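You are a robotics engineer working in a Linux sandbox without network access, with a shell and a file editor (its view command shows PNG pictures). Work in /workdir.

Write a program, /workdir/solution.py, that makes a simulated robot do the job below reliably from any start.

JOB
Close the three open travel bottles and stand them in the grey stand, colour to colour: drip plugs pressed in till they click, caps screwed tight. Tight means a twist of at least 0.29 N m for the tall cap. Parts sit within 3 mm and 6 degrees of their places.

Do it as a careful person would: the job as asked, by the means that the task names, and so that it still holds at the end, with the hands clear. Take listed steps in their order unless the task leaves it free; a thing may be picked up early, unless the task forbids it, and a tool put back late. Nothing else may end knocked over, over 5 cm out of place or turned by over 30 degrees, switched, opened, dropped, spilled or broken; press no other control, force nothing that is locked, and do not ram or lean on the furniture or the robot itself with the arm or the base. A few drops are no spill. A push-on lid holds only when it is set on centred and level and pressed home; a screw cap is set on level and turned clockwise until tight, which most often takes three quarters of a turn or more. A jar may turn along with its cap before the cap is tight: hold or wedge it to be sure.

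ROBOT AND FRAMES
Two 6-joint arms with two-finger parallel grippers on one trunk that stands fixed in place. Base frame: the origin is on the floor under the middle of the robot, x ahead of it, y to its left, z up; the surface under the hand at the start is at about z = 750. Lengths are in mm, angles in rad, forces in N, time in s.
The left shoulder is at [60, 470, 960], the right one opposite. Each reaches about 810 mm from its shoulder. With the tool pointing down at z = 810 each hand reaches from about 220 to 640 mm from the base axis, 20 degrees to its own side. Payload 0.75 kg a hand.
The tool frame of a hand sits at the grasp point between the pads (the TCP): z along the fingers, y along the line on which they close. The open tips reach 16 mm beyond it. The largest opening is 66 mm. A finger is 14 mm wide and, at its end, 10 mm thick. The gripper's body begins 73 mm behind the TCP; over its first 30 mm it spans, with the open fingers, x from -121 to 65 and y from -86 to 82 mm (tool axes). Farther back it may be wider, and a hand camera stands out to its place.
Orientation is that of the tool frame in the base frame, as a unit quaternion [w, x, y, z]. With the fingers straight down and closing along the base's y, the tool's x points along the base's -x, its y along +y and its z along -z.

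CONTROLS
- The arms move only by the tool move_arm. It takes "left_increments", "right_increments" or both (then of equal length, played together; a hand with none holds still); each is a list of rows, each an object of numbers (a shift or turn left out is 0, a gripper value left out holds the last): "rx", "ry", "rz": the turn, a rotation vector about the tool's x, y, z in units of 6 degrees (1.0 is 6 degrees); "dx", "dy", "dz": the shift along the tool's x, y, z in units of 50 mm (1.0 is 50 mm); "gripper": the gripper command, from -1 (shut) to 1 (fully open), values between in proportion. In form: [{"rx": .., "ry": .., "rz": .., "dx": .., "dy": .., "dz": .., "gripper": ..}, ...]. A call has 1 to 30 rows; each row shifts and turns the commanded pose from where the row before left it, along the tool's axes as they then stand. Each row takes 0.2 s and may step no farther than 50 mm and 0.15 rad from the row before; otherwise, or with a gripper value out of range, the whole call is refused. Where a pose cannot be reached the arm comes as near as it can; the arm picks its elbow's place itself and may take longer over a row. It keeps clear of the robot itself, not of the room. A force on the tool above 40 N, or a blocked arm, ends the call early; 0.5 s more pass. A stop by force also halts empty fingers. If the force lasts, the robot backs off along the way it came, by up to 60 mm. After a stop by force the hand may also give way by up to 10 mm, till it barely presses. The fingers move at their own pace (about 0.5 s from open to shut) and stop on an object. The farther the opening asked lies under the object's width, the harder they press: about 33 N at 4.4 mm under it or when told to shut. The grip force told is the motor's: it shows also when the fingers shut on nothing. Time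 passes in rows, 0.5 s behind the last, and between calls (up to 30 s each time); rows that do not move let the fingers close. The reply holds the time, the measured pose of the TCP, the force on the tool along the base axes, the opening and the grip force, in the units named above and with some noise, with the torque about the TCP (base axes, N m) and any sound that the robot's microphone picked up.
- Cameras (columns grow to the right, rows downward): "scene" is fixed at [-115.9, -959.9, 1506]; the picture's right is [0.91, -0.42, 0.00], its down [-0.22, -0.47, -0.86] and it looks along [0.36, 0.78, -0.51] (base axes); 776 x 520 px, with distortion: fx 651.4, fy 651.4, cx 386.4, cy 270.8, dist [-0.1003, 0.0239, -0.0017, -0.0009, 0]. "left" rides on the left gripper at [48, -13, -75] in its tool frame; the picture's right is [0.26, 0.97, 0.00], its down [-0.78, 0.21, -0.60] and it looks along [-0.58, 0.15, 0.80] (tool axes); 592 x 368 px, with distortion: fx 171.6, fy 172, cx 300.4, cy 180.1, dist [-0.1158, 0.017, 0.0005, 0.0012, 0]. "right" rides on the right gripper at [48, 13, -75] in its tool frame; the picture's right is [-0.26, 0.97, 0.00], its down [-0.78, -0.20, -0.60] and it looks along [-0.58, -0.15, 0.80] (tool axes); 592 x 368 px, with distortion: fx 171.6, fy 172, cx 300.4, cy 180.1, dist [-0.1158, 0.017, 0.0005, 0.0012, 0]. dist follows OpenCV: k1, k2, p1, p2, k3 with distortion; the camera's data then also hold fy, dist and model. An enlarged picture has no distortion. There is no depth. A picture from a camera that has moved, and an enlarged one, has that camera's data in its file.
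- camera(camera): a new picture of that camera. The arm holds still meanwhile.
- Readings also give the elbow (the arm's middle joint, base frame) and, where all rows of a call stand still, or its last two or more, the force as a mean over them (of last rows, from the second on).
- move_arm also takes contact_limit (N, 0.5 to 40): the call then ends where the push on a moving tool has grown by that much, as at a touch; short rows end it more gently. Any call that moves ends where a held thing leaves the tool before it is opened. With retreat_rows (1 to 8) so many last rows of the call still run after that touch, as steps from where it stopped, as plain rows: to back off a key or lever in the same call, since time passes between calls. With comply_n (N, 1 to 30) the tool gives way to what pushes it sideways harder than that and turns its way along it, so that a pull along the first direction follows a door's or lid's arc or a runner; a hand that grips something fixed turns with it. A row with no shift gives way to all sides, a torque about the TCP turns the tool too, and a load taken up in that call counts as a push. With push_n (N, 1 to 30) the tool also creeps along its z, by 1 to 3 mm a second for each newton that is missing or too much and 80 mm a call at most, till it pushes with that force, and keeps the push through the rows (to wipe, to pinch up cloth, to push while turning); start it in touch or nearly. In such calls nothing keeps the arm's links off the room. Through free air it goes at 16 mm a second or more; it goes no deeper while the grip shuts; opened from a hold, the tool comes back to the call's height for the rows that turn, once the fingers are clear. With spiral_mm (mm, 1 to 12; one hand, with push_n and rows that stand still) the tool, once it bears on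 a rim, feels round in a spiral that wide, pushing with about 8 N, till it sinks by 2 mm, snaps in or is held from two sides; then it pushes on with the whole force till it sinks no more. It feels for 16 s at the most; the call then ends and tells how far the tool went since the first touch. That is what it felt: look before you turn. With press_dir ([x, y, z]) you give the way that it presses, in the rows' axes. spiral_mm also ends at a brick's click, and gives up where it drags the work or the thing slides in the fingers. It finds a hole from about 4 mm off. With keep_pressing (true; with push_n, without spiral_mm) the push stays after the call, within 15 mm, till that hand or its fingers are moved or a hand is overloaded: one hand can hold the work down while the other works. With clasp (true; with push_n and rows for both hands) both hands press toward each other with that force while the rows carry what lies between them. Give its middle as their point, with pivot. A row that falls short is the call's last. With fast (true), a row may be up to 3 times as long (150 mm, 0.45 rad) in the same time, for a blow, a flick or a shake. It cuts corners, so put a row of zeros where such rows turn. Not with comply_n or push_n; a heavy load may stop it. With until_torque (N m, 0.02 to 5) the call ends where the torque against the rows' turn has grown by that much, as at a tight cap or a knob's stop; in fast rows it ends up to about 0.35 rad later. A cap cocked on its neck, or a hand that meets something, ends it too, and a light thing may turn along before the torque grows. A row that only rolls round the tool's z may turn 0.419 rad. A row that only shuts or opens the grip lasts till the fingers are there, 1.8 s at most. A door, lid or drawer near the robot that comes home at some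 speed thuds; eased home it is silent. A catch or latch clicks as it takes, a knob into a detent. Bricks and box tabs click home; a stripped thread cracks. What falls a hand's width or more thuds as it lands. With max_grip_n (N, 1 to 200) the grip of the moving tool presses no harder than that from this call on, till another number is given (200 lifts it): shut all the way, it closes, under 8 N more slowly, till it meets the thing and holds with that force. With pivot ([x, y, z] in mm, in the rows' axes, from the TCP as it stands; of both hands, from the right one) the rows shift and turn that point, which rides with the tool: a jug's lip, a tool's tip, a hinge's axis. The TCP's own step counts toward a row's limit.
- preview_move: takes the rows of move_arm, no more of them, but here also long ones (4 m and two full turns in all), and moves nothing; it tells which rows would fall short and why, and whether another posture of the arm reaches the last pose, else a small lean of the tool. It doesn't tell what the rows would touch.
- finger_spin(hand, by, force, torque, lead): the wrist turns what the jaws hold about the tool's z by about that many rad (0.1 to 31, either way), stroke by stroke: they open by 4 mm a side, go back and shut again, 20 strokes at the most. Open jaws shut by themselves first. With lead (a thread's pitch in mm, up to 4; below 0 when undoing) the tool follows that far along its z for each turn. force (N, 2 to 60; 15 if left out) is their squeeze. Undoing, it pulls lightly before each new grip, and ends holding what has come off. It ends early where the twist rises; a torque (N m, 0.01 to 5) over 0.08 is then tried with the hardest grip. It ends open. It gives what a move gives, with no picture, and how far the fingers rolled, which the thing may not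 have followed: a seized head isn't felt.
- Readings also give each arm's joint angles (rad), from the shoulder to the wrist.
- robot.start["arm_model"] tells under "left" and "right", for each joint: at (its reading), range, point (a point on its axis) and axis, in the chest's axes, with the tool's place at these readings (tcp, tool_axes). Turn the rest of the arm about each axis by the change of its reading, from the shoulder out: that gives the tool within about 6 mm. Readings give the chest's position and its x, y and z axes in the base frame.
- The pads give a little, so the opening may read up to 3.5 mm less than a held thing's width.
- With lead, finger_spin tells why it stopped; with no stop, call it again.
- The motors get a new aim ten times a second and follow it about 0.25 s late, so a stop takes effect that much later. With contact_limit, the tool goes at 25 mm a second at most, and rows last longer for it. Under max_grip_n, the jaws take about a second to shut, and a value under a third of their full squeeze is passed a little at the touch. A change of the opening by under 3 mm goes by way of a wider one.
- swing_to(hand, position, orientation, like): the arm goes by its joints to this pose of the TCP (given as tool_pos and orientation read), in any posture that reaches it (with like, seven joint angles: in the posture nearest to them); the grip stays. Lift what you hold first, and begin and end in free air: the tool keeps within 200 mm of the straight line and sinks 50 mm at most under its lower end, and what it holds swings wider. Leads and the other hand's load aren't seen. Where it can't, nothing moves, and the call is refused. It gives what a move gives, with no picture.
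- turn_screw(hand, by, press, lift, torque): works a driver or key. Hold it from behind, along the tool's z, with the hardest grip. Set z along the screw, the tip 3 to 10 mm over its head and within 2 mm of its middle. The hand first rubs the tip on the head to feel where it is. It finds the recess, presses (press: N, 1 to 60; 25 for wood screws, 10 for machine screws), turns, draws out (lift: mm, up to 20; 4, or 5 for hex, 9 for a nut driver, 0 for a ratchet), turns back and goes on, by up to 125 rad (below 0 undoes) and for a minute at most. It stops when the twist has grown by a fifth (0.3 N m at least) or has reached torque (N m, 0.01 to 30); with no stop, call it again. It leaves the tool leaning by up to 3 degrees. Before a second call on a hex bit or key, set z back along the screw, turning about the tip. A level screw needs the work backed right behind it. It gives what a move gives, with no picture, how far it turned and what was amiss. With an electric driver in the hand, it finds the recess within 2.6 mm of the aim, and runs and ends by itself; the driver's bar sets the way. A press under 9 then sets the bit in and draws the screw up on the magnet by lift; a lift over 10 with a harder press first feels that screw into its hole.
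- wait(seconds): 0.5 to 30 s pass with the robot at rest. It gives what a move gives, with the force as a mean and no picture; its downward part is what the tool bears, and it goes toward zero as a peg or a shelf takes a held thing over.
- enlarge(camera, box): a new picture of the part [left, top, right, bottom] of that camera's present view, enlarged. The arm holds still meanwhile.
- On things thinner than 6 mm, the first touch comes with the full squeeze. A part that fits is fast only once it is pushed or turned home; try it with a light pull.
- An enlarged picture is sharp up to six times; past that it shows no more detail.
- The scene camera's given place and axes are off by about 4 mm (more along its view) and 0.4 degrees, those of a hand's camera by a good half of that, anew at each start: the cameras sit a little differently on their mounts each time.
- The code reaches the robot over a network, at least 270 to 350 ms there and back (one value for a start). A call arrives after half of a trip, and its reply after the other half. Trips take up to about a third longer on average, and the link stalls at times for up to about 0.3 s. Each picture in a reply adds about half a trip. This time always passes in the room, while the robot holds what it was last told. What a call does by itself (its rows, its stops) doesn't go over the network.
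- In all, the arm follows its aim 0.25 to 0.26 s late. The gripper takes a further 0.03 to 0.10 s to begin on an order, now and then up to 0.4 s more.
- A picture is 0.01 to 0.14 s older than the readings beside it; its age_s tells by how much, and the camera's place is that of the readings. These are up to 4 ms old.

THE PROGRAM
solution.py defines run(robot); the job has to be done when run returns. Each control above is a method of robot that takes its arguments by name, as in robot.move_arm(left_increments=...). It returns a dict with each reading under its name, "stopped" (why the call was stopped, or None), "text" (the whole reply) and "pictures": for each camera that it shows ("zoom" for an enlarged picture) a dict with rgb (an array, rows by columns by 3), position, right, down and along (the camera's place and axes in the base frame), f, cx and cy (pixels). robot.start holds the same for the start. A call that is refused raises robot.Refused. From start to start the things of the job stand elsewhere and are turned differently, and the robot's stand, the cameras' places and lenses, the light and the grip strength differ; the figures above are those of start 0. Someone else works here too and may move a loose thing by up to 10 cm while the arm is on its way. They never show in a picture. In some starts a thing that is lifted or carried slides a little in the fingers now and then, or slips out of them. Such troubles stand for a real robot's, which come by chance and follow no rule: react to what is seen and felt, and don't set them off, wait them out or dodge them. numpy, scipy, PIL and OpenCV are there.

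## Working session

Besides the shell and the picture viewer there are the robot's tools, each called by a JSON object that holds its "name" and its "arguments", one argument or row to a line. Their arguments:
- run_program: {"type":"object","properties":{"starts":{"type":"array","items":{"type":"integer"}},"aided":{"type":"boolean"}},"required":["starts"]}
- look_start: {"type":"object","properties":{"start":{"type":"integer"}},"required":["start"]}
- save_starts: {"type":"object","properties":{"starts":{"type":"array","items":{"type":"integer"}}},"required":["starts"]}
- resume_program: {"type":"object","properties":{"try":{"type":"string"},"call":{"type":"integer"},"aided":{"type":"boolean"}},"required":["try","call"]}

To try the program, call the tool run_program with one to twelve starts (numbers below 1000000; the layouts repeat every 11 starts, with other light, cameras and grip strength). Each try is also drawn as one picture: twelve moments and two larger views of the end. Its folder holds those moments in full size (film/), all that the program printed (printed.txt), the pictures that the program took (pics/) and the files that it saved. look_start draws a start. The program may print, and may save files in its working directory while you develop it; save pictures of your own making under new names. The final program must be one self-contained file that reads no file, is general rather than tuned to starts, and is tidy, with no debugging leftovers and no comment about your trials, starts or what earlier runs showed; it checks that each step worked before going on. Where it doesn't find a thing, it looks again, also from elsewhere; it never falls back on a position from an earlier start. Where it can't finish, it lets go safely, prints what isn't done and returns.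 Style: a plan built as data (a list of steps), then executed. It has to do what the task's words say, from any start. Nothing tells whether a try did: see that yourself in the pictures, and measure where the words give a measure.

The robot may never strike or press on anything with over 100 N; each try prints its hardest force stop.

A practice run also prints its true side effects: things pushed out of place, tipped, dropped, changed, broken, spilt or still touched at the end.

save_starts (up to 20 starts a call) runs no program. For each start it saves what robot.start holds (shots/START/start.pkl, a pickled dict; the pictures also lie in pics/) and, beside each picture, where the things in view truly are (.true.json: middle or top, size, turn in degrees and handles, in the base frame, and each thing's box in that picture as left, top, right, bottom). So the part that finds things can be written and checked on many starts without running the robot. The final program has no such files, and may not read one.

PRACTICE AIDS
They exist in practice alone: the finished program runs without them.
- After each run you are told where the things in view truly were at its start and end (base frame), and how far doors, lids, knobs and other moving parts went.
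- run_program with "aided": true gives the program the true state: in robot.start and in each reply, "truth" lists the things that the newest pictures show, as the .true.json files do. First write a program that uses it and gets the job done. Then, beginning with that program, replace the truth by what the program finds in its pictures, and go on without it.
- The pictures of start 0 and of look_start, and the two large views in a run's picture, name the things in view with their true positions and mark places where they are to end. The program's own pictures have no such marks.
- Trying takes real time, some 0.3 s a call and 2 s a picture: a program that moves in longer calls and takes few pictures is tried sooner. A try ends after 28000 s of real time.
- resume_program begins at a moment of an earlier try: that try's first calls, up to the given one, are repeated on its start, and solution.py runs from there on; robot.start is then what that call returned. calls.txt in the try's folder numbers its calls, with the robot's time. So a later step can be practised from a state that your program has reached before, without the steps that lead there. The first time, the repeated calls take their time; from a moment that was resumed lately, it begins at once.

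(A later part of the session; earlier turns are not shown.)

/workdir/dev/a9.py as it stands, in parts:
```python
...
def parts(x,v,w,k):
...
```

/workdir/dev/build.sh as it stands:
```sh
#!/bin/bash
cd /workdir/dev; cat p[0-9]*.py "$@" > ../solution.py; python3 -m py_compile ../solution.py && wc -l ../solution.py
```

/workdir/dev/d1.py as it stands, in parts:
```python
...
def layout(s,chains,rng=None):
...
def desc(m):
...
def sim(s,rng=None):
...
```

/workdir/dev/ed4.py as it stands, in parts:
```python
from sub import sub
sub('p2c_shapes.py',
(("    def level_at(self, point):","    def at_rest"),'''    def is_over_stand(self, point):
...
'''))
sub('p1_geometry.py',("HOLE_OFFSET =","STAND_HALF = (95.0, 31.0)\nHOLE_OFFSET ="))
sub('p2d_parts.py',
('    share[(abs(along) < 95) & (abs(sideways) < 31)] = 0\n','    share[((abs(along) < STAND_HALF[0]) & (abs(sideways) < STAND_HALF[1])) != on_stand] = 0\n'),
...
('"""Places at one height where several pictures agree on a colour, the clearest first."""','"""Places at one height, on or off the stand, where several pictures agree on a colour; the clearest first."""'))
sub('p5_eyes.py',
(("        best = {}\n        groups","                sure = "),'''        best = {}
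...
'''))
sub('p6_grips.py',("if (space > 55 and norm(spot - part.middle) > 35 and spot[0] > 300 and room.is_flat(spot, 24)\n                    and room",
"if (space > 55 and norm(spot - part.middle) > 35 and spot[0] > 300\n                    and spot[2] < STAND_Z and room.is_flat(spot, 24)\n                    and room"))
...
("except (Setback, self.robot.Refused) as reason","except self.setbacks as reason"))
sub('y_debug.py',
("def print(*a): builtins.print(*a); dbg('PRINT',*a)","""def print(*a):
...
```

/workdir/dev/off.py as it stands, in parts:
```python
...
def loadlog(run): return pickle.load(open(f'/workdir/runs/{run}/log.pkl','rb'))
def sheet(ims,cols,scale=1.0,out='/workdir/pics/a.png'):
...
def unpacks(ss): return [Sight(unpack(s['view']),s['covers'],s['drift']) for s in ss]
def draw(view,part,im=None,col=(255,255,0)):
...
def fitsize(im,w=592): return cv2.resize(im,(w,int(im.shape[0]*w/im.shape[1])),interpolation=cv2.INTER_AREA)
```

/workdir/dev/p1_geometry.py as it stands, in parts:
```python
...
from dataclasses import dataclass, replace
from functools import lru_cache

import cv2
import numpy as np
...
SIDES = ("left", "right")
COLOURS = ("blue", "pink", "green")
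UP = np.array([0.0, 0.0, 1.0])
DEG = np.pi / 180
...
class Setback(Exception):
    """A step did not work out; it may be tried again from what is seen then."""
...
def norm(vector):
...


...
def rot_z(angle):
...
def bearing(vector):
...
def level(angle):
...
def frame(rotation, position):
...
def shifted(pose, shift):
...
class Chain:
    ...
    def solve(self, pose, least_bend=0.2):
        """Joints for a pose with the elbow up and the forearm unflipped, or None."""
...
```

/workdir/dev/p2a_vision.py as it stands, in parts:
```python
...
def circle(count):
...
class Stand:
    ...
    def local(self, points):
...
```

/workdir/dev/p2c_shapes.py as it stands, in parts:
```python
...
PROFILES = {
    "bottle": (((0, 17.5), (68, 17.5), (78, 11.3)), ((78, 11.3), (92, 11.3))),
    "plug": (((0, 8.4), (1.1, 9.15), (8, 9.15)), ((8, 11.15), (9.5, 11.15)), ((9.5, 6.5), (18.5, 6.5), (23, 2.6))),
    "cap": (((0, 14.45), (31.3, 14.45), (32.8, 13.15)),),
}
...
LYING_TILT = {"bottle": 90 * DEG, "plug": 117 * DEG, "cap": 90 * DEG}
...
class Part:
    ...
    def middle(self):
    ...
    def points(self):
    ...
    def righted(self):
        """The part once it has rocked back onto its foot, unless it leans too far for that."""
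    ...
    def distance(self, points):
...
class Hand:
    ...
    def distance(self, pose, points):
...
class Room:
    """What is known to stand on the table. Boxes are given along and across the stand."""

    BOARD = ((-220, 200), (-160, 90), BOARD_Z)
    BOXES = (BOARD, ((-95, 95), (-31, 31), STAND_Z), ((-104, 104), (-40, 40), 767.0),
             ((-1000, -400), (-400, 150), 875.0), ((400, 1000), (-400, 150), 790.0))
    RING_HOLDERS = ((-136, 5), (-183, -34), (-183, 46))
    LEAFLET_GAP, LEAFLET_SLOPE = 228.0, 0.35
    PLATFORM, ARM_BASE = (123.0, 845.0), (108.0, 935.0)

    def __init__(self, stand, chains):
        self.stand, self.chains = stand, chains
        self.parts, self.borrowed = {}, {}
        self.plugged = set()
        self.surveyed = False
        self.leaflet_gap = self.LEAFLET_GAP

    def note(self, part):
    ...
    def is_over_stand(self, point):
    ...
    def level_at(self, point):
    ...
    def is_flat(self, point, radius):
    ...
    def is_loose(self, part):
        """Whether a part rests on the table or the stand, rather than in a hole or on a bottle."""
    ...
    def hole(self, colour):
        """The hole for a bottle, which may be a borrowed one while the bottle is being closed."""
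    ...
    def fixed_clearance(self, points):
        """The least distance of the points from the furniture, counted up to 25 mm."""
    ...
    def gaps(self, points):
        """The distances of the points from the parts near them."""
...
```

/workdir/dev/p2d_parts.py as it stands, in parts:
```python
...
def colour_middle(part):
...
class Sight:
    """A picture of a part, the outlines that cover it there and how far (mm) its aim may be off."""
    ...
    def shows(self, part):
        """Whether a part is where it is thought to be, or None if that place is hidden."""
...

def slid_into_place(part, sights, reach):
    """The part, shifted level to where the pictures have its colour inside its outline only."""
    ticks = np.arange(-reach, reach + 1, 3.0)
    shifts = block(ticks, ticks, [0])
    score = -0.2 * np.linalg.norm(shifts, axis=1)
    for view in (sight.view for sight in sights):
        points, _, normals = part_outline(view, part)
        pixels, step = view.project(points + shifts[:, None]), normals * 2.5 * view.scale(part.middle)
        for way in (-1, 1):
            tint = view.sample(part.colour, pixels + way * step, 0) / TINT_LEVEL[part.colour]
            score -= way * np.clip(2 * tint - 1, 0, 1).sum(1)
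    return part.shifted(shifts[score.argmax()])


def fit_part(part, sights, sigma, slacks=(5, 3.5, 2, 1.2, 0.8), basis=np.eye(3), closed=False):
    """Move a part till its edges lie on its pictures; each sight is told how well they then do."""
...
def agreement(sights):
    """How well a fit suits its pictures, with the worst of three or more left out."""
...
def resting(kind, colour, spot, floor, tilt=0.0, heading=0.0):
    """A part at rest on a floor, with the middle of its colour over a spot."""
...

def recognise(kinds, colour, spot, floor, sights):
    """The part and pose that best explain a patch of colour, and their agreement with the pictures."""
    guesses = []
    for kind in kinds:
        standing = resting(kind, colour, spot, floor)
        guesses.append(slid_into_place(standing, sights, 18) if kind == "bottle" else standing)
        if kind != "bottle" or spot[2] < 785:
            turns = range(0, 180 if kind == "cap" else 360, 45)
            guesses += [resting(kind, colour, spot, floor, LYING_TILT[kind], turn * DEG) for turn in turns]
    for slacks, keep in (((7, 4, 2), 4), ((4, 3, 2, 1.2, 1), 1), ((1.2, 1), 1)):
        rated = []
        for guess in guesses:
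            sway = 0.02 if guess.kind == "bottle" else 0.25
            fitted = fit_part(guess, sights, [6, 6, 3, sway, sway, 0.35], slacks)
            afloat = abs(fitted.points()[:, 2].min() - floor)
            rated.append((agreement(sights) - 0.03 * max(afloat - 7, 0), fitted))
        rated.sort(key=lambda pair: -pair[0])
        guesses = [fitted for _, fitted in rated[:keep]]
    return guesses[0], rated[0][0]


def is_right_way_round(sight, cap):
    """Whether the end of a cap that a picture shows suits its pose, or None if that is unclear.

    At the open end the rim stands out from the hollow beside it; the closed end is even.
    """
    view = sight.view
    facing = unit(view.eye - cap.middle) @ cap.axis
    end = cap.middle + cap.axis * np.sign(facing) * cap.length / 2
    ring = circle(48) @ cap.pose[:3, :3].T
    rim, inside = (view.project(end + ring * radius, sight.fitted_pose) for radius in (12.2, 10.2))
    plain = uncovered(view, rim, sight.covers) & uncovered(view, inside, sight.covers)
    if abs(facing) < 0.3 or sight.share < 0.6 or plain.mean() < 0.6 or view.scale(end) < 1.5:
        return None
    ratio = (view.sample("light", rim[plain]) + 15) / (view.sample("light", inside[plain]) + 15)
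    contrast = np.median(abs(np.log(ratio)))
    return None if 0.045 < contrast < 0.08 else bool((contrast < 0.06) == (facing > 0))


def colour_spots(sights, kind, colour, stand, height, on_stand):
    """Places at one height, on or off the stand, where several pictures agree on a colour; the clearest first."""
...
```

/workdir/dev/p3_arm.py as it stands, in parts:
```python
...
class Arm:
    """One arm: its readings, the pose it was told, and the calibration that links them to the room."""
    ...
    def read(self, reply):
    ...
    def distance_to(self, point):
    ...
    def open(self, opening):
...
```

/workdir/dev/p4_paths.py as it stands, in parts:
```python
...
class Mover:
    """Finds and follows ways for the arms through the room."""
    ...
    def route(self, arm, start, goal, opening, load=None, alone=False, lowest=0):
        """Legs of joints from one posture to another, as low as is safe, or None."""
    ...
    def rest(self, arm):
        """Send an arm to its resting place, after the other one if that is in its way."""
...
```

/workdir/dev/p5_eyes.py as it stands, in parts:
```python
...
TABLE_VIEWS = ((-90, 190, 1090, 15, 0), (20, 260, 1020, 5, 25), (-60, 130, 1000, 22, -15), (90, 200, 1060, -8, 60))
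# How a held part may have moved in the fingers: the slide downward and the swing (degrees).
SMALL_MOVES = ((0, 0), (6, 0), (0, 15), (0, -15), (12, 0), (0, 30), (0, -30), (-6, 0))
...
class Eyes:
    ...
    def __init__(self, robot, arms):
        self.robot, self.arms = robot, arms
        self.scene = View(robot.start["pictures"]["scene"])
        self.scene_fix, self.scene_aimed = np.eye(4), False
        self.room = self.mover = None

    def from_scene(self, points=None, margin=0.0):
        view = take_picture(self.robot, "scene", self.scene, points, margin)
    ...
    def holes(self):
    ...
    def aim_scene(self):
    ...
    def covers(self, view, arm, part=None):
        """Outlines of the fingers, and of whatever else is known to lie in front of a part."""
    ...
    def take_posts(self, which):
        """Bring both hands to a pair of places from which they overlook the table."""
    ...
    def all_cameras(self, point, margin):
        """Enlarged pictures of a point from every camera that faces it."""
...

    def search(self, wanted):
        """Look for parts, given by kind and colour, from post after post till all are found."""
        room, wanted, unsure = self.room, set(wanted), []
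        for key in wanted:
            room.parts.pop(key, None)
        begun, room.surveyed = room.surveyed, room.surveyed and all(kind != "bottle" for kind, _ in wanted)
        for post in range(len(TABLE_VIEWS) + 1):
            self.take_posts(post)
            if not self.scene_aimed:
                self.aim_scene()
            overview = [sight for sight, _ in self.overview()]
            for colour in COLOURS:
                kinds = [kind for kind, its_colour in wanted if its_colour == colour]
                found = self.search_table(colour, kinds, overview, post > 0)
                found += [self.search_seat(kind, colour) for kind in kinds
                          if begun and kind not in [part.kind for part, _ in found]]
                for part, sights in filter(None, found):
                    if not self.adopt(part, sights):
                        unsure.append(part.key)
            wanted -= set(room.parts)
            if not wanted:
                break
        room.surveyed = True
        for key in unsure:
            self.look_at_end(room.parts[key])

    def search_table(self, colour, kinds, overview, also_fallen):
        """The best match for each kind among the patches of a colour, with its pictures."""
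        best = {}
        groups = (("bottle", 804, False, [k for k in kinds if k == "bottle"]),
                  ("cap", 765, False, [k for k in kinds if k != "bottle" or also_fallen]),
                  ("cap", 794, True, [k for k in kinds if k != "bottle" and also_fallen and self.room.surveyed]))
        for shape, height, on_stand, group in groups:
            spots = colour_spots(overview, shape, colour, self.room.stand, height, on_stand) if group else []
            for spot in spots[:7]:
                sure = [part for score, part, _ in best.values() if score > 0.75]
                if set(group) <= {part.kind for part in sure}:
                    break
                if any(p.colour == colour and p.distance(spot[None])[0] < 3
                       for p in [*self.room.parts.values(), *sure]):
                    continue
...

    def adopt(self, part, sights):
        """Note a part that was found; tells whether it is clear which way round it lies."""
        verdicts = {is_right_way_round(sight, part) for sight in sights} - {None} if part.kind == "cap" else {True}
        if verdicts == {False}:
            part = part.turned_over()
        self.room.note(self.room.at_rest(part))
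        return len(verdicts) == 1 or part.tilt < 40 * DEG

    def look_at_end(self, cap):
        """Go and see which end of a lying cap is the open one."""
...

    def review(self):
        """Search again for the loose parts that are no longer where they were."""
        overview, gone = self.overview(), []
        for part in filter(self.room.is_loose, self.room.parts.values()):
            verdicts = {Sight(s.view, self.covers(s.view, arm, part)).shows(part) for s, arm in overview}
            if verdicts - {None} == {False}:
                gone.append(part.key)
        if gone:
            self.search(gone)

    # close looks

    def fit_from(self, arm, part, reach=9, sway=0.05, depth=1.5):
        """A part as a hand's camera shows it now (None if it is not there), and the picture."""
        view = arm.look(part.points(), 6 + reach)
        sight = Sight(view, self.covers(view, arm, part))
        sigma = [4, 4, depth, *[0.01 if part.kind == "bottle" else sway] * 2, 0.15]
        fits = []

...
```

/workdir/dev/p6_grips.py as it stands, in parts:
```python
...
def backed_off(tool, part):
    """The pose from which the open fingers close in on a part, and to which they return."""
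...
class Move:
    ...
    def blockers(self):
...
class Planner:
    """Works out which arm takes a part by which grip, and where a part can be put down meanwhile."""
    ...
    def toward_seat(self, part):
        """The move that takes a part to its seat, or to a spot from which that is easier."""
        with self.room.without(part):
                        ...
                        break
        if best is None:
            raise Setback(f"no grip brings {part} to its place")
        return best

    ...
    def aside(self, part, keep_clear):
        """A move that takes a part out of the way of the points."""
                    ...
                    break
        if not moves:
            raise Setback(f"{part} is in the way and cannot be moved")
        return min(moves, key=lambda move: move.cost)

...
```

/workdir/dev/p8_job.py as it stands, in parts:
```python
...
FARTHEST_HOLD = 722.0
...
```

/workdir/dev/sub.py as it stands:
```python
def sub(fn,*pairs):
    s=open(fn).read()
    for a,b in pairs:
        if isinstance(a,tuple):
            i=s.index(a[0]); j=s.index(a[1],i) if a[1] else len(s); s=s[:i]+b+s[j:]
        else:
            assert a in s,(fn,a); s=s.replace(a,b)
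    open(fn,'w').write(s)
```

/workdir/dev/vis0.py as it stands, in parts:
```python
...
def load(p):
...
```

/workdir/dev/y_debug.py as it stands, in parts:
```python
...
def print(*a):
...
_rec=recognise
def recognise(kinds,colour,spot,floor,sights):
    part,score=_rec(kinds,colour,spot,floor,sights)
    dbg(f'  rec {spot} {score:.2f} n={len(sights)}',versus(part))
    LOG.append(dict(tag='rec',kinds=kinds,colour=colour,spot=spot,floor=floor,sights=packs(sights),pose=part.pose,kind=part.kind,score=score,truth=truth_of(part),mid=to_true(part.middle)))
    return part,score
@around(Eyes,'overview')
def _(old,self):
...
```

View /workdir/pics/a.png

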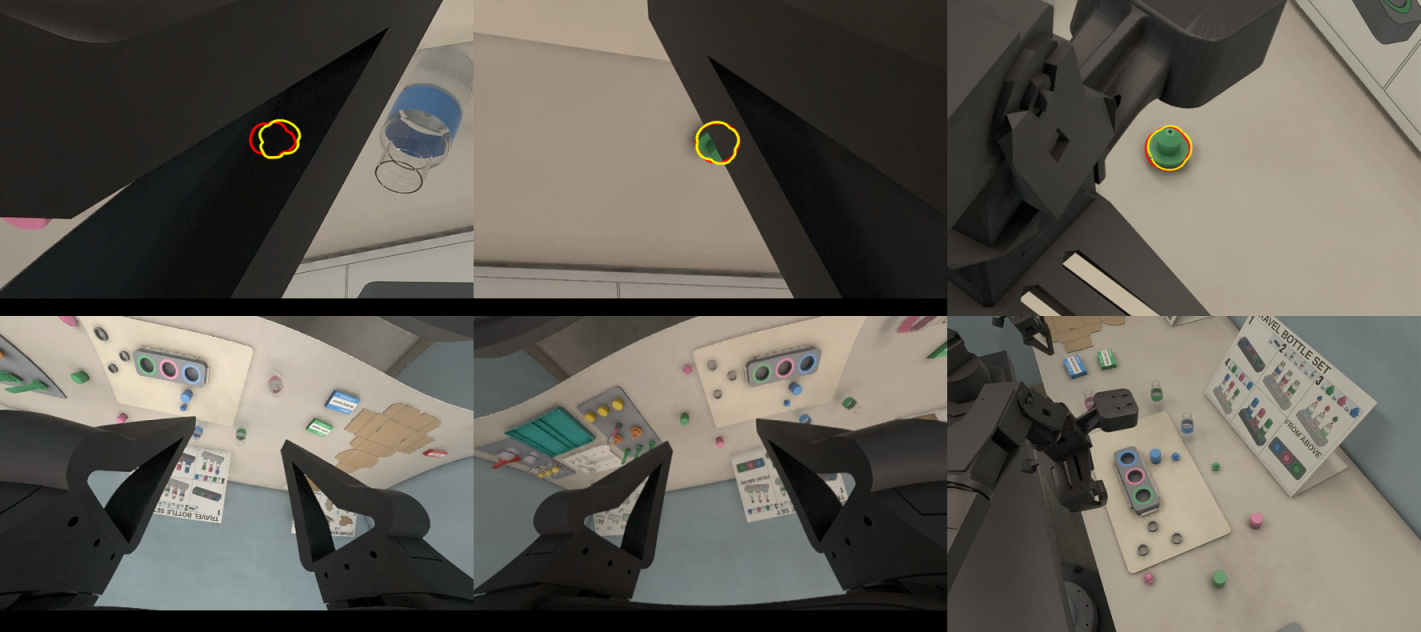

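```bash
cd /workdir/dev; cat > m2.py <<'E'
from off import *
import os
R=[]
for d in sorted(glob.glob('/workdir/runs/01[3-9]_*')):
    if not os.path.exists(d+'/log.pkl'): continue
    for e in loadlog(os.path.basename(d)):
        if e['tag']=='rec' and e['score']>0.35 and e['kind']!='bottle':
            p=Part(e['kind'],e['colour'],e['pose']); t=e['truth']
            e['run']=os.path.basename(d); R.append(e)
pickle.dump(R,open('recs2.pkl','wb')); print(len(R))
def cls(kind,t): return ('S' if t<40 or (kind=='cap' and t>140) else 'L')
from collections import Counter
C=Counter()
for e in R:
    p=Part(e['kind'],e['colour'],e['pose']); t=e['truth']
    d=norm((e['mid']-t['centre'])[:2]) if t else 99
    ok='far' if d>12 else 'ok' if cls(p.kind,p.tilt/DEG)==cls(p.kind,t['tilt']) else 'WRONG'
    C[min(int(e['score']*20),18)*5,ok]+=1
    if ok!='ok' and e['score']>0.55: print(e['run'],p,round(e['score'],2),ok,round(d),round(p.tilt/DEG),t and t['tilt'])
for s in range(35,95,5): print(s,{k:C[s,k] for k in('ok','WRONG','far')})
E
python3 m2.py
```

```text
403
015_start31 the green plug 0.62 WRONG 2 125 0
019_start64 the green plug 0.64 WRONG 1 130 0
35 {'ok': 0, 'WRONG': 0, 'far': 16}
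40 {'ok': 1, 'WRONG': 0, 'far': 9}
45 {'ok': 3, 'WRONG': 1, 'far': 1}
50 {'ok': 4, 'WRONG': 0, 'far': 0}
55 {'ok': 11, 'WRONG': 0, 'far': 0}
60 {'ok': 3, 'WRONG': 2, 'far': 0}
65 {'ok': 13, 'WRONG': 0, 'far': 0}
70 {'ok': 24, 'WRONG': 0, 'far': 0}
75 {'ok': 24, 'WRONG': 0, 'far': 0}
80 {'ok': 37, 'WRONG': 0, 'far': 0}
85 {'ok': 64, 'WRONG': 0, 'far': 0}
90 {'ok': 190, 'WRONG': 0, 'far': 0}
```

```bash
cd /workdir/dev; cat > ed5.py <<'E'
from sub import sub
sub('p2d_parts.py',
(("def recognise(","def is_right_way_round"),'''def best_pose(kinds, colour, spot, floor, sights):
    """The agreement with the pictures and the part, for the best of the ways to rest on a spot."""
    guesses = []
    for kind in kinds:
        standing = resting(kind, colour, spot, floor)
        guesses.append(slid_into_place(standing, sights, 18) if kind == "bottle" else standing)
        if kind != "bottle" or spot[2] < 785:
            turns = range(0, 180 if kind == "cap" else 360, 45)
            guesses += [resting(kind, colour, spot, floor, LYING_TILT[kind], turn * DEG) for turn in turns]
    for slacks, keep in (((7, 4, 2), 4), ((4, 3, 2, 1.2, 1), 1), ((1.2, 1), 1)):
        rated = []
        for guess in guesses:
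            sway = 0.02 if guess.kind == "bottle" else 0.25
            fitted = fit_part(guess, sights, [6, 6, 3, sway, sway, 0.35], slacks)
            afloat = abs(fitted.points()[:, 2].min() - floor)
            rated.append((agreement(sights) - 0.03 * max(afloat - 7, 0), fitted))
        rated.sort(key=lambda pair: -pair[0])
        guesses = [fitted for _, fitted in rated[:keep]]
    return rated[0]


def recognise(kinds, colour, spot, floor, sights):
    """What best explains a patch of colour; a middling match is tried again from the place it came to."""
    score, part = best_pose(kinds, colour, spot, floor, sights)
    if 0.3 < score < 0.85:
        fresh = [replace(sight) for sight in sights]
        again, other = best_pose(kinds, colour, np.r_[colour_middle(part)[:2], spot[2]], floor, fresh)
        if again > score:
            return Find(again, other, fresh)
    return Find(score, part, sights)


'''),
("def slid_into_place(",'''class Find(NamedTuple):
    """A part, the pictures that show it and how well it suits them."""
    score: float
    part: Part
    sights: list


def slid_into_place('''))
sub('p1_geometry.py',("from functools import lru_cache\n","from functools import lru_cache\nfrom typing import NamedTuple\n"))
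sub('p5_eyes.py',
("# How a held part may","POOR_MATCH, GOOD_MATCH = 0.55, 0.73\n# How a held part may"),
("        self.room = self.mover = None\n","        self.room = self.mover = None\n        self.searches = Counter()\n"),
(("    def search(self, wanted):","    def adopt"),'''    def search(self, wanted):
        """Look for parts, given by kind and colour, from post after post till all are made out.

        A part that has to be sought over and over is looked at from another post first each time.
        """
        room, scores, clear = self.room, dict.fromkeys(wanted, POOR_MATCH), {}
        for key in scores:
            room.parts.pop(key, None)
        first = max(0, min(self.searches[key] for key in scores) - 1)
        self.searches.update(list(scores))
        begun, room.surveyed = room.surveyed, room.surveyed and all(kind != "bottle" for kind, _ in scores)
        for post in range(len(TABLE_VIEWS) + 1):
            self.take_posts(first + post)
            if not self.scene_aimed:
                self.aim_scene()
            overview = [sight for sight, _ in self.overview()]
            for colour in COLOURS:
                kinds = [kind for kind in PROFILES if scores.get((kind, colour), 1) < GOOD_MATCH]
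                finds = self.search_table(colour, kinds, overview, post > 0)
                missing = [kind for kind in kinds if kind not in [find.part.kind for find in finds]]
                finds += [find for kind in missing if begun for find in self.search_seat(kind, colour)]
                for score, part, sights in finds:
                    if score > scores[part.key]:
                        scores[part.key], clear[part.key] = score, self.adopt(part, sights)
            if min(scores.values()) > (GOOD_MATCH if post < 2 else POOR_MATCH):
                break
        room.surveyed = True
        for key in (key for key in clear if not clear[key]):
            self.look_at_end(room.parts[key])

    def search_table(self, colour, kinds, overview, also_fallen):
        """The best find for each kind among the patches of a colour."""
        best, small = {}, [kind for kind in kinds if kind != "bottle"]
        known = [part for part in self.room.parts.values() if part.colour == colour and part.kind not in kinds]
        groups = (("bottle", 804, False, [kind for kind in kinds if kind == "bottle"]),
                  ("cap", 765, False, kinds if also_fallen else small),
                  ("cap", 794, True, small if also_fallen and self.room.surveyed else []))
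        for shape, height, on_stand, group in groups:
            spots = colour_spots(overview, shape, colour, self.room.stand, height, on_stand) if group else []
            for spot in spots[:7]:
                sure = [find.part for find in best.values() if find.score > GOOD_MATCH]
                if set(group) <= {part.kind for part in sure}:
                    break
                if any(part.distance(spot[None])[0] < 3 for part in known + sure):
                    continue
                sights = self.all_cameras(spot, 32)
                if len(sights) > 1:
                    find = recognise(group, colour, spot, self.room.level_at(spot), sights)
                    if find.score > max(POOR_MATCH, best.get(find.part.kind, (0,))[0]):
                        best[find.part.kind] = find
        return list(best.values())

    def search_seat(self, kind, colour):
        """The find, if any, of a part in or on its place, or of a bottle in any hole."""
        seats = [self.room.seat(kind, colour)]
        if kind == "bottle":
            seats += [seats[0].shifted(hole - self.room.hole(colour)) for hole in self.holes()
                      if norm(hole - self.room.hole(colour)) > 1]
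        for seat in seats:
            sights = self.all_cameras(colour_middle(seat), 36)
            for rise in (0, 8, 18) if len(sights) > 1 else ():
                part = fit_part(seat.shifted(UP * rise), sights, [4, 4, 4, 0.2, 0.2, 0.1], (6, 4, 2.5, 1.5, 1),
                                closed=colour in self.room.plugged)
                if agreement(sights) > 0.6:
                    return [Find(agreement(sights), part, sights)]
        return []

'''))
sub('p6_grips.py',
('''        if best is None:
            raise Setback(f"no grip brings''','''        if best is None:
            self.room.doubted.add(part.key)
            raise Setback(f"no grip brings'''),
('''        if not moves:
            raise Setback(f"{part} is in the way''','''        if not moves:
            self.room.doubted.add(part.key)
            raise Setback(f"{part} is in the way'''))
sub('p2c_shapes.py',("        self.plugged = set()\n","        self.plugged, self.doubted = set(), set()\n"))
sub('p5_eyes.py',
(("    def review(self):","    # close looks"),'''    def review(self):
        """Search again for the parts that are in doubt, and for loose ones that are no longer where they were."""
        overview, wanted, self.room.doubted = self.overview(), self.room.doubted, set()
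        for part in filter(self.room.is_loose, self.room.parts.values()):
            verdicts = {Sight(s.view, self.covers(s.view, arm, part)).shows(part) for s, arm in overview}
            if verdicts - {None} == {False}:
                wanted.add(part.key)
        if wanted:
            self.search(sorted(wanted))

'''))
sub('y_debug.py',
("    part,score=_rec(kinds,colour,spot,floor,sights)\n","    find=_rec(kinds,colour,spot,floor,sights); score,part,sights=find\n"),
("    return part,score\n","    return find\n"))
E
python3 ed5.py; cat > m3.py <<'E'
from off import *
from collections import Counter
R=[e for e in pickle.load(open('recs2.pkl','rb')) if e['score']<0.8]
def cls(kind,t): return ('S' if t<40 or (kind=='cap' and t>140) else 'L')
C=Counter(); t0=time.time()
for e in R[int(sys.argv[1])::2]:
    S=unpacks(e['sights']); s,p,_=recognise(e['kinds'],e['colour'],e['spot'],e['floor'],S); t=e['truth']
    old=Part(e['kind'],e['colour'],e['pose']); d=norm((e['mid']+p.middle-old.middle-t['centre'])[:2]) if t else 99
    ok='far' if d>12 or p.kind!=old.kind else 'ok' if cls(p.kind,p.tilt/DEG)==cls(p.kind,t['tilt']) else 'WRONG'
    C[min(int(s*20),18)*5,ok]+=1
    if (ok!='ok' and s>0.5) or s-e['score']>0.1: print(e['run'],p,round(e['score'],2),'->',round(s,2),ok,round(d),round(p.tilt/DEG),t and t['tilt'])
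print(sorted(C.items()),time.time()-t0)
E
export OMP_NUM_THREADS=1; (timeout 550 python3 m3.py 0 > o1.txt 2>&1 & timeout 550 python3 m3.py 1 > o2.txt 2>&1; wait); cat o1.txt o2.txt | cut -c1-400
```

```text
017_start44 the blue plug 0.47 -> 0.59 ok 2 6 6
019_start56 the blue cap 0.49 -> 0.72 ok 2 90 90
[((20, 'far'), 1), ((30, 'far'), 4), ((35, 'far'), 7), ((40, 'far'), 2), ((50, 'ok'), 1), ((55, 'ok'), 2), ((60, 'ok'), 5), ((65, 'ok'), 7), ((70, 'ok'), 15), ((75, 'ok'), 10), ((80, 'ok'), 2)] 114.36186671257019
014_start15 the pink cap 0.44 -> 0.92 ok 1 90 90
014_start18 the green cap 0.42 -> 0.92 far 144 0 0
017_start26 the green cap 0.52 -> 0.73 ok 2 90 90
017_start42 the green plug 0.49 -> 0.9 ok 6 1 0
017_start46 the blue cap 0.54 -> 0.75 ok 1 1 0
017_start48 the green cap 0.39 -> 0.72 far 297 86 0
019_start64 the green plug 0.64 -> 0.88 ok 3 1 0
[((25, 'far'), 1), ((30, 'far'), 1), ((35, 'far'), 4), ((40, 'far'), 3), ((50, 'ok'), 5), ((55, 'ok'), 5), ((60, 'ok'), 5), ((65, 'ok'), 2), ((70, 'far'), 1), ((70, 'ok'), 14), ((75, 'ok'), 9), ((80, 'ok'), 2), ((85, 'ok'), 2), ((90, 'far'), 1), ((90, 'ok'), 1)] 108.98621964454651
```

```bash
cd /workdir/dev; cat > m4.py <<'E'
from off import *
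R=[e for e in pickle.load(open('recs2.pkl','rb')) if e['score']<0.45 and e['run'] in('014_start18','017_start48') and e['colour']=='green']
ims=[]
for e in R:
    S=unpacks(e['sights']); s,p,S=recognise(e['kinds'],e['colour'],e['spot'],e['floor'],S)
    print(e['run'],e['spot'],e['kinds'],round(e['score'],2),round(s,2),p,p.middle,round(p.tilt/DEG),e['truth']['centre'],[round(x.share,2) for x in S])
    if s>0.6:
        ims+=[fitsize(draw(x.view,p)) for x in S]+[np.zeros((10,10,3),np.uint8)]*(3-len(S))
sheet(ims,3,0.7)
E
python3 m4.py; grep "found the green cap" ../runs/014_start18/debug.txt ../runs/017_start48/debug.txt | cut -c1-200
```

```text
014_start18 [609.49 -81.34 765.  ] ['plug', 'cap'] 0.42 0.92 the green cap [627.76 -80.7  765.  ] 0 [507.0, -18.0, 767.0] [1.0, np.float64(0.86), np.float64(0.7)]
017_start48 [323.39  10.62 765.  ] ['cap', 'plug'] 0.39 0.72 the green cap [338.64  13.27 761.25] 86 [625.0, 8.0, 761.0] [np.float64(0.94), np.float64(0.49)]
017_start48 [350.39  13.64 765.  ] ['cap', 'plug'] 0.41 0.39 the green plug [347.96  15.95 759.14] 147 [326.0, 14.0, 764.0] [np.float64(0.38), np.float64(0.4)]
../runs/014_start18/debug.txt:[114 192]    found the green cap at [630.6 -81.3 766.4] tilt 0.0 az 0 | err [ 4.1 -1.   0.4] tilt 0 yaw 8
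../runs/017_start48/debug.txt:[130 245]    found the green cap at [335.6  11.7 764.7] tilt 89.6 az 172 | err [-0.8 -1.9  0.7] tilt 90 yaw 82
```

View /workdir/pics/a.png

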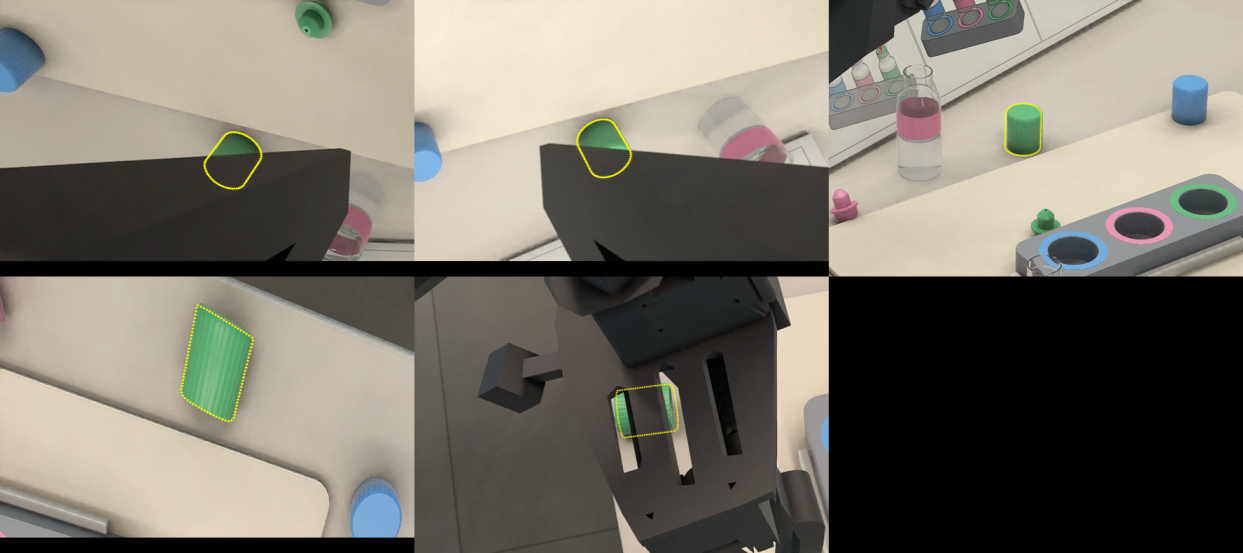

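```bash
cd /workdir/dev; cat d1.py; cd ../runs; grep -h -A12 "PRINT.*not where it was" 01[3-7]*/debug.txt | grep "NONE\|found\|PRINT" | cut -c1-150 | head -30;  grep -h -B1 "PRINT.*not where it was" 01[3-7]*/debug.txt | grep NONE | cut -c1-170
```

```text
exec(open('off.py').read())
class Fake: pass
def layout(s,chains,rng=None):
    seen=[]
    for f in glob.glob(f'../shots/{s}/pics/*.true.json')+glob.glob(f'../shots/{s+11}/pics/*.true.json'):
        d=json.load(open(f)); d=d if isinstance(d,list) else d.get('things',d)
        for t in d:
            if not any(u['name']==t['name'] and norm(np.subtract(u['centre'],t['centre']))<5 for u in seen): seen.append(t)
    st=[t for t in seen if t['name']=='bottle stand'][0]
    room=Room(Stand(np.array(st['centre'][:2]+[STAND_Z],float),np.pi/2),chains); room.surveyed=True
    for kind,name in (('bottle','banded'),('plug','drip plug'),('cap','tall cap')):
        ts=sorted([t for t in seen if name in t['name']],key=lambda t:t['name']+str(t['centre']))
        cols=list(COLOURS) if rng is None else list(rng.permutation(COLOURS))
        for t,c in zip(ts,cols):
            if kind=='bottle': c=t['name'].split('-')[0]
            az=(t['yaw']-90)*DEG if rng is None else rng.uniform(0,7)
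            ctr=np.array(t['centre'],float); p=resting(kind,str(c),ctr,room.level_at(ctr),t['tilt']*DEG,az)
            p=p.shifted((ctr-(p.points().min(0)+p.points().max(0))/2)*[1,1,t['tilt'] not in(0,90,117)])
            room.note(p)
    return room
r=Fake(); r.start=pickle.load(open('../shots/0/start.pkl','rb'))
def desc(m):
    a,b=m.first,m.second
    return f"{a.arm.side[0]} g{a.grip.slant/DEG:.0f}{'f' if a.grip.pose[1,1]<0 else ''} lean{np.arccos(-a.tool[2,2])/DEG:.0f} c{a.cost:.1f}+{b.cost:.1f}"
def sim(s,rng=None):
    arms={k:Arm(r,k) for k in SIDES}; room=layout(s,[a.true for a in arms.values()],rng)
    if rng is not None:
        sh=frame(rot_z(rng.uniform(-3,3)*DEG),np.r_[rng.uniform(-25,25,2),0])
        for a in arms.values(): a.true.base=sh@a.true.base
    for a in arms.values(): a.joints=a.rest.copy()
    M=Mover(arms,room); P=Planner(M); out=[]
    def do(m):
        a=m.first.arm; M.other(a).joints=M.other(a).rest
        q=a.solve(backed_off(m.first.tool,m.first.part))
        if M.route(a,a.joints,q,max(a.width,m.first.grip.opening)) is None: out.append('NOROUTE')
        a.width=m.first.grip.opening; room.note(m.second.part.righted()); a.joints=a.solve(backed_off(m.second.tool,m.second.part))
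    def mk(plan,depth=0):
        for _ in range(4):
            m=plan()
            if not m.blockers: return m
            if depth>1: break
            key,kc=m.blockers[0].key,np.r_[m.first.points,m.second.points]
            sh=mk(lambda:P.aside(room.parts[key],kc),depth+1); out.append(f'ASIDE {key} {desc(sh)}'); do(sh)
        raise Setback('stay')
    holder=max(arms.values(),key=lambda a:a.distance_to(room.stand.centre))
    for c in sorted(COLOURS,key=lambda c:-holder.distance_to(room.stand.hole(c))):
        d=holder.distance_to(room.stand.hole(c)); out.append(f'd{d:.0f}')
        if d>FARTHEST_HOLD and c!='pink': room.borrowed[c]='pink'
        try:
            for kind in PROFILES:
                for _ in range(6):
                    t0=time.process_time(); m=mk(lambda:P.toward_seat(room.parts[kind,c])); do(m)
                    out.append(f"{kind[0]}{'*' if m.first.part.tilt>1 else ''}: {desc(m)}"+(f' STOP t{m.second.part.tilt/DEG:.0f}' if room.is_loose(m.second.part) else '')+f' {time.process_time()-t0:.0f}s')
                    if not room.is_loose(m.second.part): break
            t0=time.process_time(); m=mk(lambda:P.screwing(room.parts['bottle',c],room.parts['cap',c])); h,w=m.first.arm,m.second.arm
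            w.joints=w.rest; ok=M.route(h,h.joints,h.solve(m.first.above),50) is not None; h.joints=h.solve(m.first.tool); h.width=34
            ok2=M.route(w,w.joints,w.solve(m.second.above),50) is not None
            out.append(f"SCREW {desc(m)} hd{bearing(m.first.tool[:3,2])/DEG:.0f} q5 {h.joints[4]:.2f} w{m.second.grip.slant/DEG:.0f} sw{m.sweep/DEG:.0f} {'' if ok and ok2 else 'NOROUTE'}"); h.joints=h.rest; w.joints=w.rest
            if room.borrowed:
                room.borrowed.clear(); room.parts.pop(('plug',c)); room.parts.pop(('cap',c))
                m=mk(lambda:P.toward_seat(room.parts['bottle',c])); do(m); out.append('HOME '+desc(m)+(' STOP' if room.is_loose(m.second.part) else ''))
                for k in('plug','cap'): room.note(room.seat(k,c))
        except Setback as e: out.append(f'FAIL {e}')
        print(s,c,' | '.join(out),flush=True); out.clear()
if __name__=='__main__':
    for s in eval(sys.argv[1]): sim(s,None if len(sys.argv)<3 else np.random.default_rng(int(sys.argv[2])+s))
[201 339] PRINT Setback while trying to set the green cap on its bottle: the green cap is not where it was
[216 372]    found the green cap at [ 262.6 -306.3  764.7] tilt 91.1 az 159 | err [ 0.8 -0.4  0.7] tilt 90 yaw -111
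[221 379] PRINT Setback while trying to set the green cap on its bottle: it found no way there; nothing moved
[263 452] PRINT Setback while freeing the hands: the green cap is not where it was
[277 484]    found the green cap at [ 255.4 -322.5  764.5] tilt 91.2 az 160 | err [0.5 0.4 0.5] tilt 90 yaw -110
[282 491] PRINT Setback while trying to set the green cap on its bottle: it found no way there; nothing moved
[395 667] PRINT Setback while trying to set the blue cap on its bottle: the blue bottle is not where it was
[405 683]   fit l 0.12 NONE the blue plug at [397.5 146.  874.7] tilt 3.3 az 126 | err [ 8.3 -8.7 16.7] tilt 0 yaw -119
[405 683] PRINT Setback while freeing the hands: the blue plug is not where it was
[420 700]    found the blue bottle at [389.7 153.8 807.3] tilt 0.3 az -12 | err [ 0.  -1.4 -0.7] tilt 0 yaw -151
[428 710]    found the blue plug at [389.5 153.5 857.7] tilt 0.1 az 107 | err [-0.1 -1.7 -0.3] tilt 0 yaw -119
[174 308] PRINT Setback while trying to press the green drip plug in till it clicks: the green bottle is not where it was
[251 440] PRINT Setback while trying to press the green drip plug in till it clicks: the green bottle is not where it was
[296 516] PRINT Setback while trying to press the blue drip plug in till it clicks: the blue plug is not where it was
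[311 540]    found the blue plug at [ 487.3 -104.6  759.2] tilt 120.9 az -97 | err [ 0.1 -1.9  0.2] tilt 118 yaw -133
[318 566] PRINT Setback while trying to press the blue drip plug in till it clicks: the right arm cannot reach [ 515. -105.  782.]
[322 572] PRINT Setback while freeing the hands: the right arm cannot reach [ 515. -101.  806.]
[1249 1947] PRINT Setback while trying to move the green bottle to its own hole: the green bottle is not where it was
[1305 2013]    found NOT ('bottle', 'green')
[1305 2013] PRINT Setback while trying to move the green bottle to its own hole: the green bottle is not in sight
[192 322] PRINT Setback while trying to set the green cap on its bottle: the green cap is not where it was
[204 339]    found the green cap at [ 666.7 -141.4  766.4] tilt 0.0 az 0 | err [ 1.7 -0.7  0.4] tilt 0 yaw 3
[189 393] PRINT Setback while trying to press the green drip plug in till it clicks: the green plug is not where it was
[202 413]    found the green plug at [ 516.5 -234.3  767.5] tilt 0.0 az 0 | err [3.1 0.  0.5] tilt 0 yaw 76
[662 1062] PRINT Setback while trying to press the blue drip plug in till it clicks: the blue plug is not where it was
[675 1080]    found the blue plug at [ 485.9 -179.2  767.5] tilt 0.0 az 0 | err [0.3 0.1 0.5] tilt 0 yaw -180
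[201 339]   fit r 0.02 NONE the green cap at [ 320.9 -259.   763.6] tilt 90.3 az -92 | err [59.1 47.  -0.4] tilt 90 yaw -111
[263 452]   fit r 0.32 NONE the green cap at [ 262.6 -308.5  766.3] tilt 89.2 az 158 | err [ 7.7 14.5  2.3] tilt 90 yaw -110
[395 667]   fit l 0.16 NONE the blue bottle at [389.7 155.2 808. ] tilt 0.0 az 0 | err [-19.   8. -32.] tilt 0 yaw -154
[405 683]   fit l 0.12 NONE the blue plug at [397.5 146.  874.7] tilt 3.3 az 126 | err [ 8.3 -8.7 16.7] tilt 0 yaw -119
[174 308]   fit r 0.24 NONE the green bottle at [ 395.3 -122.5  808. ] tilt 0.0 az 0 | err [-1.  2.  0.] tilt 0 yaw 6
[251 440]   fit r 0.00 NONE the green bottle at [ 395.3 -122.5  808. ] tilt 0.0 az 0 | err [-1.  2.  0.] tilt 0 yaw 6
[296 516]   fit r 0.41 NONE the blue plug at [ 474.8 -109.4  758.2] tilt 117.0 az -158 | err [-12.3  -6.6  -0.8] tilt 118 yaw -133
[1249 1947]   fit r 0.32 NONE the green bottle at [ 444.  -109.8  808.1] tilt 0.5 az 15 | err [1.6 1.7 0.1] tilt 0 yaw -32
[192 322]   fit r 0.00 NONE the green cap at [634.3 -77.6 766.4] tilt 0.0 az 0 | err [-30.6  63.1   0.4] tilt 0 yaw 3
[189 393]   fit r 0.00 NONE the green plug at [ 554.2 -196.3  767.5] tilt 0.0 az 0 | err [40.7 38.1  0.5] tilt 0 yaw 76
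[662 1062]   fit r 0.06 NONE the blue plug at [ 405.9 -181.   767.5] tilt 0.0 az 0 | err [-79.7  -1.8   0.5] tilt 0 yaw -180
```

```bash
cd /workdir/dev; cat > m5.py <<'E'
src=open('d1.py').read(); exec(src[:src.index('def sim(')])
def trial(s,key,seed,verbose=False):
    rng=np.random.default_rng(seed)
    arms={k:Arm(r,k) for k in SIDES}; room=layout(s,[a.true for a in arms.values()])
    sh=frame(rot_z(rng.uniform(-3,3)*DEG),np.r_[rng.uniform(-25,25,2),0])
    for a in arms.values(): a.true.base=sh@a.true.base; a.joints=a.rest.copy()
    M=Mover(arms,room); P=Planner(M); out=[]
    p=room.parts.pop(key)
    for _ in range(200):
        spot=p.middle+level(rng.uniform(0,7))*rng.uniform(50,100)
        t=p.tilt if p.tilt>80*DEG else 0
        q=resting(*key,spot,room.level_at(spot),t,rng.uniform(0,7))
        pts=q.points(); hi=pts[pts[:,2]>pts[:,2].min()+7]
        if room.is_flat(q.middle,20) and not room.is_over_stand(q.middle) and room.fixed_clearance(q.middle+circle(12)*24+UP*(room.level_at(spot)+9-q.middle[2]))>3 and min([99,*room.gaps(pts).values()])>12: break
    else: return 'nospot',p,[]
    room.note(q); kind,c=key
    holder=max(arms.values(),key=lambda a:a.distance_to(room.stand.centre))
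    order=sorted(COLOURS,key=lambda c:-holder.distance_to(room.stand.hole(c)))
    for cc in order[:order.index(c)+1]:
        for k in PROFILES:
            if (k,cc)==key: break
            if cc==order[0]==c and holder.distance_to(room.stand.hole(c))>FARTHEST_HOLD: room.borrowed[c]='pink'
            room.note(room.seat(k,cc))
    if c==order[0] and holder.distance_to(room.stand.hole(c))>FARTHEST_HOLD: room.borrowed[c]='pink'
    def do(m):
        a=m.first.arm; M.other(a).joints=M.other(a).rest
        qq=a.solve(backed_off(m.first.tool,m.first.part))
        if M.route(a,a.joints,qq,max(a.width,m.first.grip.opening)) is None and M.route(a,a.rest,qq,max(a.width,m.first.grip.opening)) is None: raise Setback('NOROUTE')
        a.width=m.first.grip.opening; room.note(m.second.part.righted()); a.joints=a.solve(backed_off(m.second.tool,m.second.part))
    def mk(plan,depth=0):
        for _ in range(4):
            m=plan()
            if not m.blockers: return m
            if depth>1: break
            k,kc=m.blockers[0].key,np.r_[m.first.points,m.second.points]
            sh=mk(lambda:P.aside(room.parts[k],kc),depth+1); out.append(f'ASIDE {k} {desc(sh)}'); do(sh)
        raise Setback('stay')
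    try:
        for _ in range(6):
            m=mk(lambda:P.toward_seat(room.parts[key])); do(m); out.append(desc(m))
            if not room.is_loose(m.second.part): return 'ok',q,out
        return 'LOOP',q,out
    except Setback as e: return f'FAIL {e}',q,out
if __name__=='__main__':
    which=int(sys.argv[1]); t0=time.time(); ch=[Arm(r,k).true for k in SIDES]; L={s:layout(s,ch) for s in range(11)}
    for n in range(which,100000,2):
        rng=np.random.default_rng(n+10**6); s=int(rng.integers(11)); parts=list(L[s].parts.values())
        w=np.array([4. if p.tilt>80*DEG else 1. for p in parts]); p=parts[rng.choice(len(parts),p=w/w.sum())]
        res,q,out=trial(s,p.key,n)
        print(res,'|',(s,p.key,n),q.middle.round(),'loc',L[s].stand.local(q.middle)[:2].round(),'t',round(q.tilt/DEG),'az',round(bearing(q.axis)/DEG),out,flush=True)
        if time.time()-t0>float(sys.argv[2]): break
E
export OMP_NUM_THREADS=1; (python3 m5.py 0 530 > o1.txt 2>&1 & python3 m5.py 1 530 > o2.txt 2>&1; wait); cat o1.txt o2.txt | cut -d'|' -f1 | cut -c1-16 | sort | uniq -c; cat o1.txt o2.txt | grep -v "^ok" | cut -c1-220
```

```text
      3 FAIL no grip bri
    174 ok 
FAIL no grip brings the blue plug to its place | (9, ('plug', 'blue'), 10) [ 352. -300.  759.] loc [-339.   46.] t 117 az 171 []
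FAIL no grip brings the blue plug to its place | (10, ('plug', 'blue'), 44) [ 372. -202.  759.] loc [-341.   26.] t 117 az 165 []
FAIL no grip brings the green cap to its place | (5, ('cap', 'green'), 144) [622.  92. 765.] loc [   3. -224.] t 89 az -153 []
```

```bash
cd /workdir/dev; python3 - <<'E'
import json,glob,numpy as np
for s in (0,9,5):
    seen={}
    for f in glob.glob(f'../shots/{s}/pics/*.true.json')+glob.glob(f'../shots/{s+11}/pics/*.true.json'):
        d=json.load(open(f)); d=d if isinstance(d,list) else d.get('things',d)
        for t in d: seen[t['name'],tuple(np.round(np.array(t['centre'])/5))]=t
    st=[t for t in seen.values() if t['name']=='bottle stand'][0]['centre']
    print(s,st)
    for t in sorted(seen.values(),key=lambda t:-t['centre'][1]):
        a=t['centre'][1]-st[1]
        if a<-340 and a>-600 and s==9: print('  ',t['name'],'along',a,'side',st[0]-t['centre'][0],'z',t['centre'][2],t.get('size'),t['yaw'])
E
```

```text
0 [348.0, -11.0, 769.0]
9 [398.0, 39.0, 769.0]
   washed cap along -474.0 side 37.0 z 767.0 [29.0, 29.0, 22.0] -90.0
   long peg along -474.0 side -145.0 z 795.0 [28.0, 28.0, 75.0] -90.0
   short peg along -489.0 side -70.0 z 780.0 [38.0, 38.0, 45.0] -90.0
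   bottle brush along -534.0 side -30.0 z 812.0 [19.0, 19.0, 112.0] -90.0
   washed cap along -534.0 side 37.0 z 767.0 [29.0, 29.0, 22.0] -90.0
5 [398.0, 89.0, 769.0]
```

View /workdir/runs/019_start59/film.png

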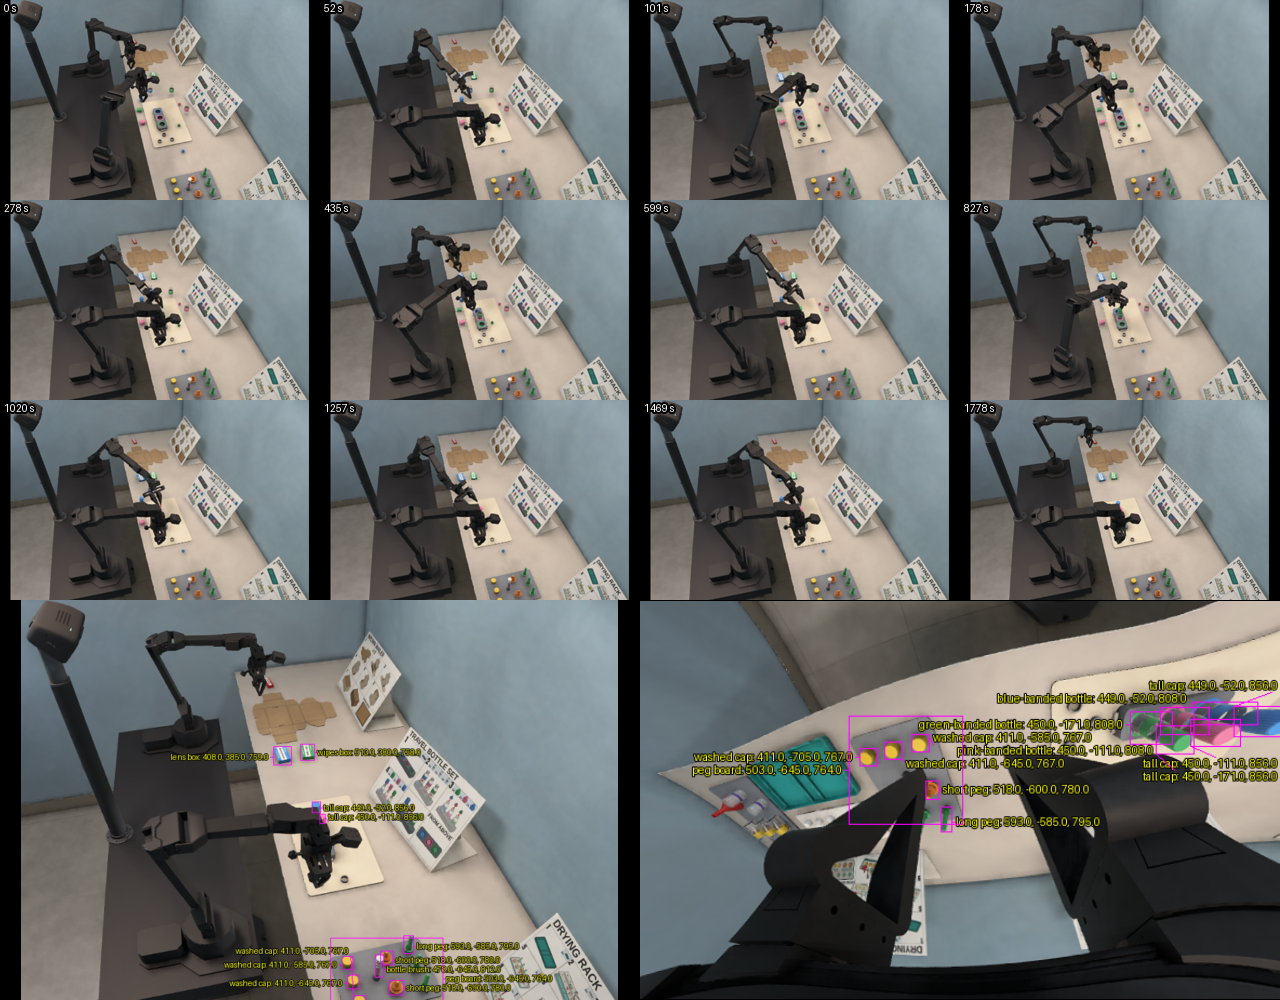

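```bash
cd /workdir/dev; python3 - <<'E'
from sub import sub
sub('p2c_shapes.py',("             ((-1000, -400), (-400, 150), 875.0), ((400, 1000), (-400, 150), 790.0))",
"             ((-1000, -415), (-400, 150), 785.0), ((-1000, -440), (-400, 150), 875.0),\n             ((400, 1000), (-400, 150), 790.0))"))
E
python3 - <<'E'
import sys; sys.argv=['x']; __name__='x'
exec(open('m5.py').read())
for a in ((9, ('plug', 'blue'), 10),(10, ('plug', 'blue'), 44)): print(trial(*a)[::2])
E
./build.sh y_debug.py
```

```text
('ok', ['r g66f lean51 c0.4+0.0', 'r g30f lean30 c0.0+1.0'])
('ok', ['r g66f lean51 c0.9+0.1', 'l g30 lean30 c0.0+0.7'])
2702 ../solution.py
```

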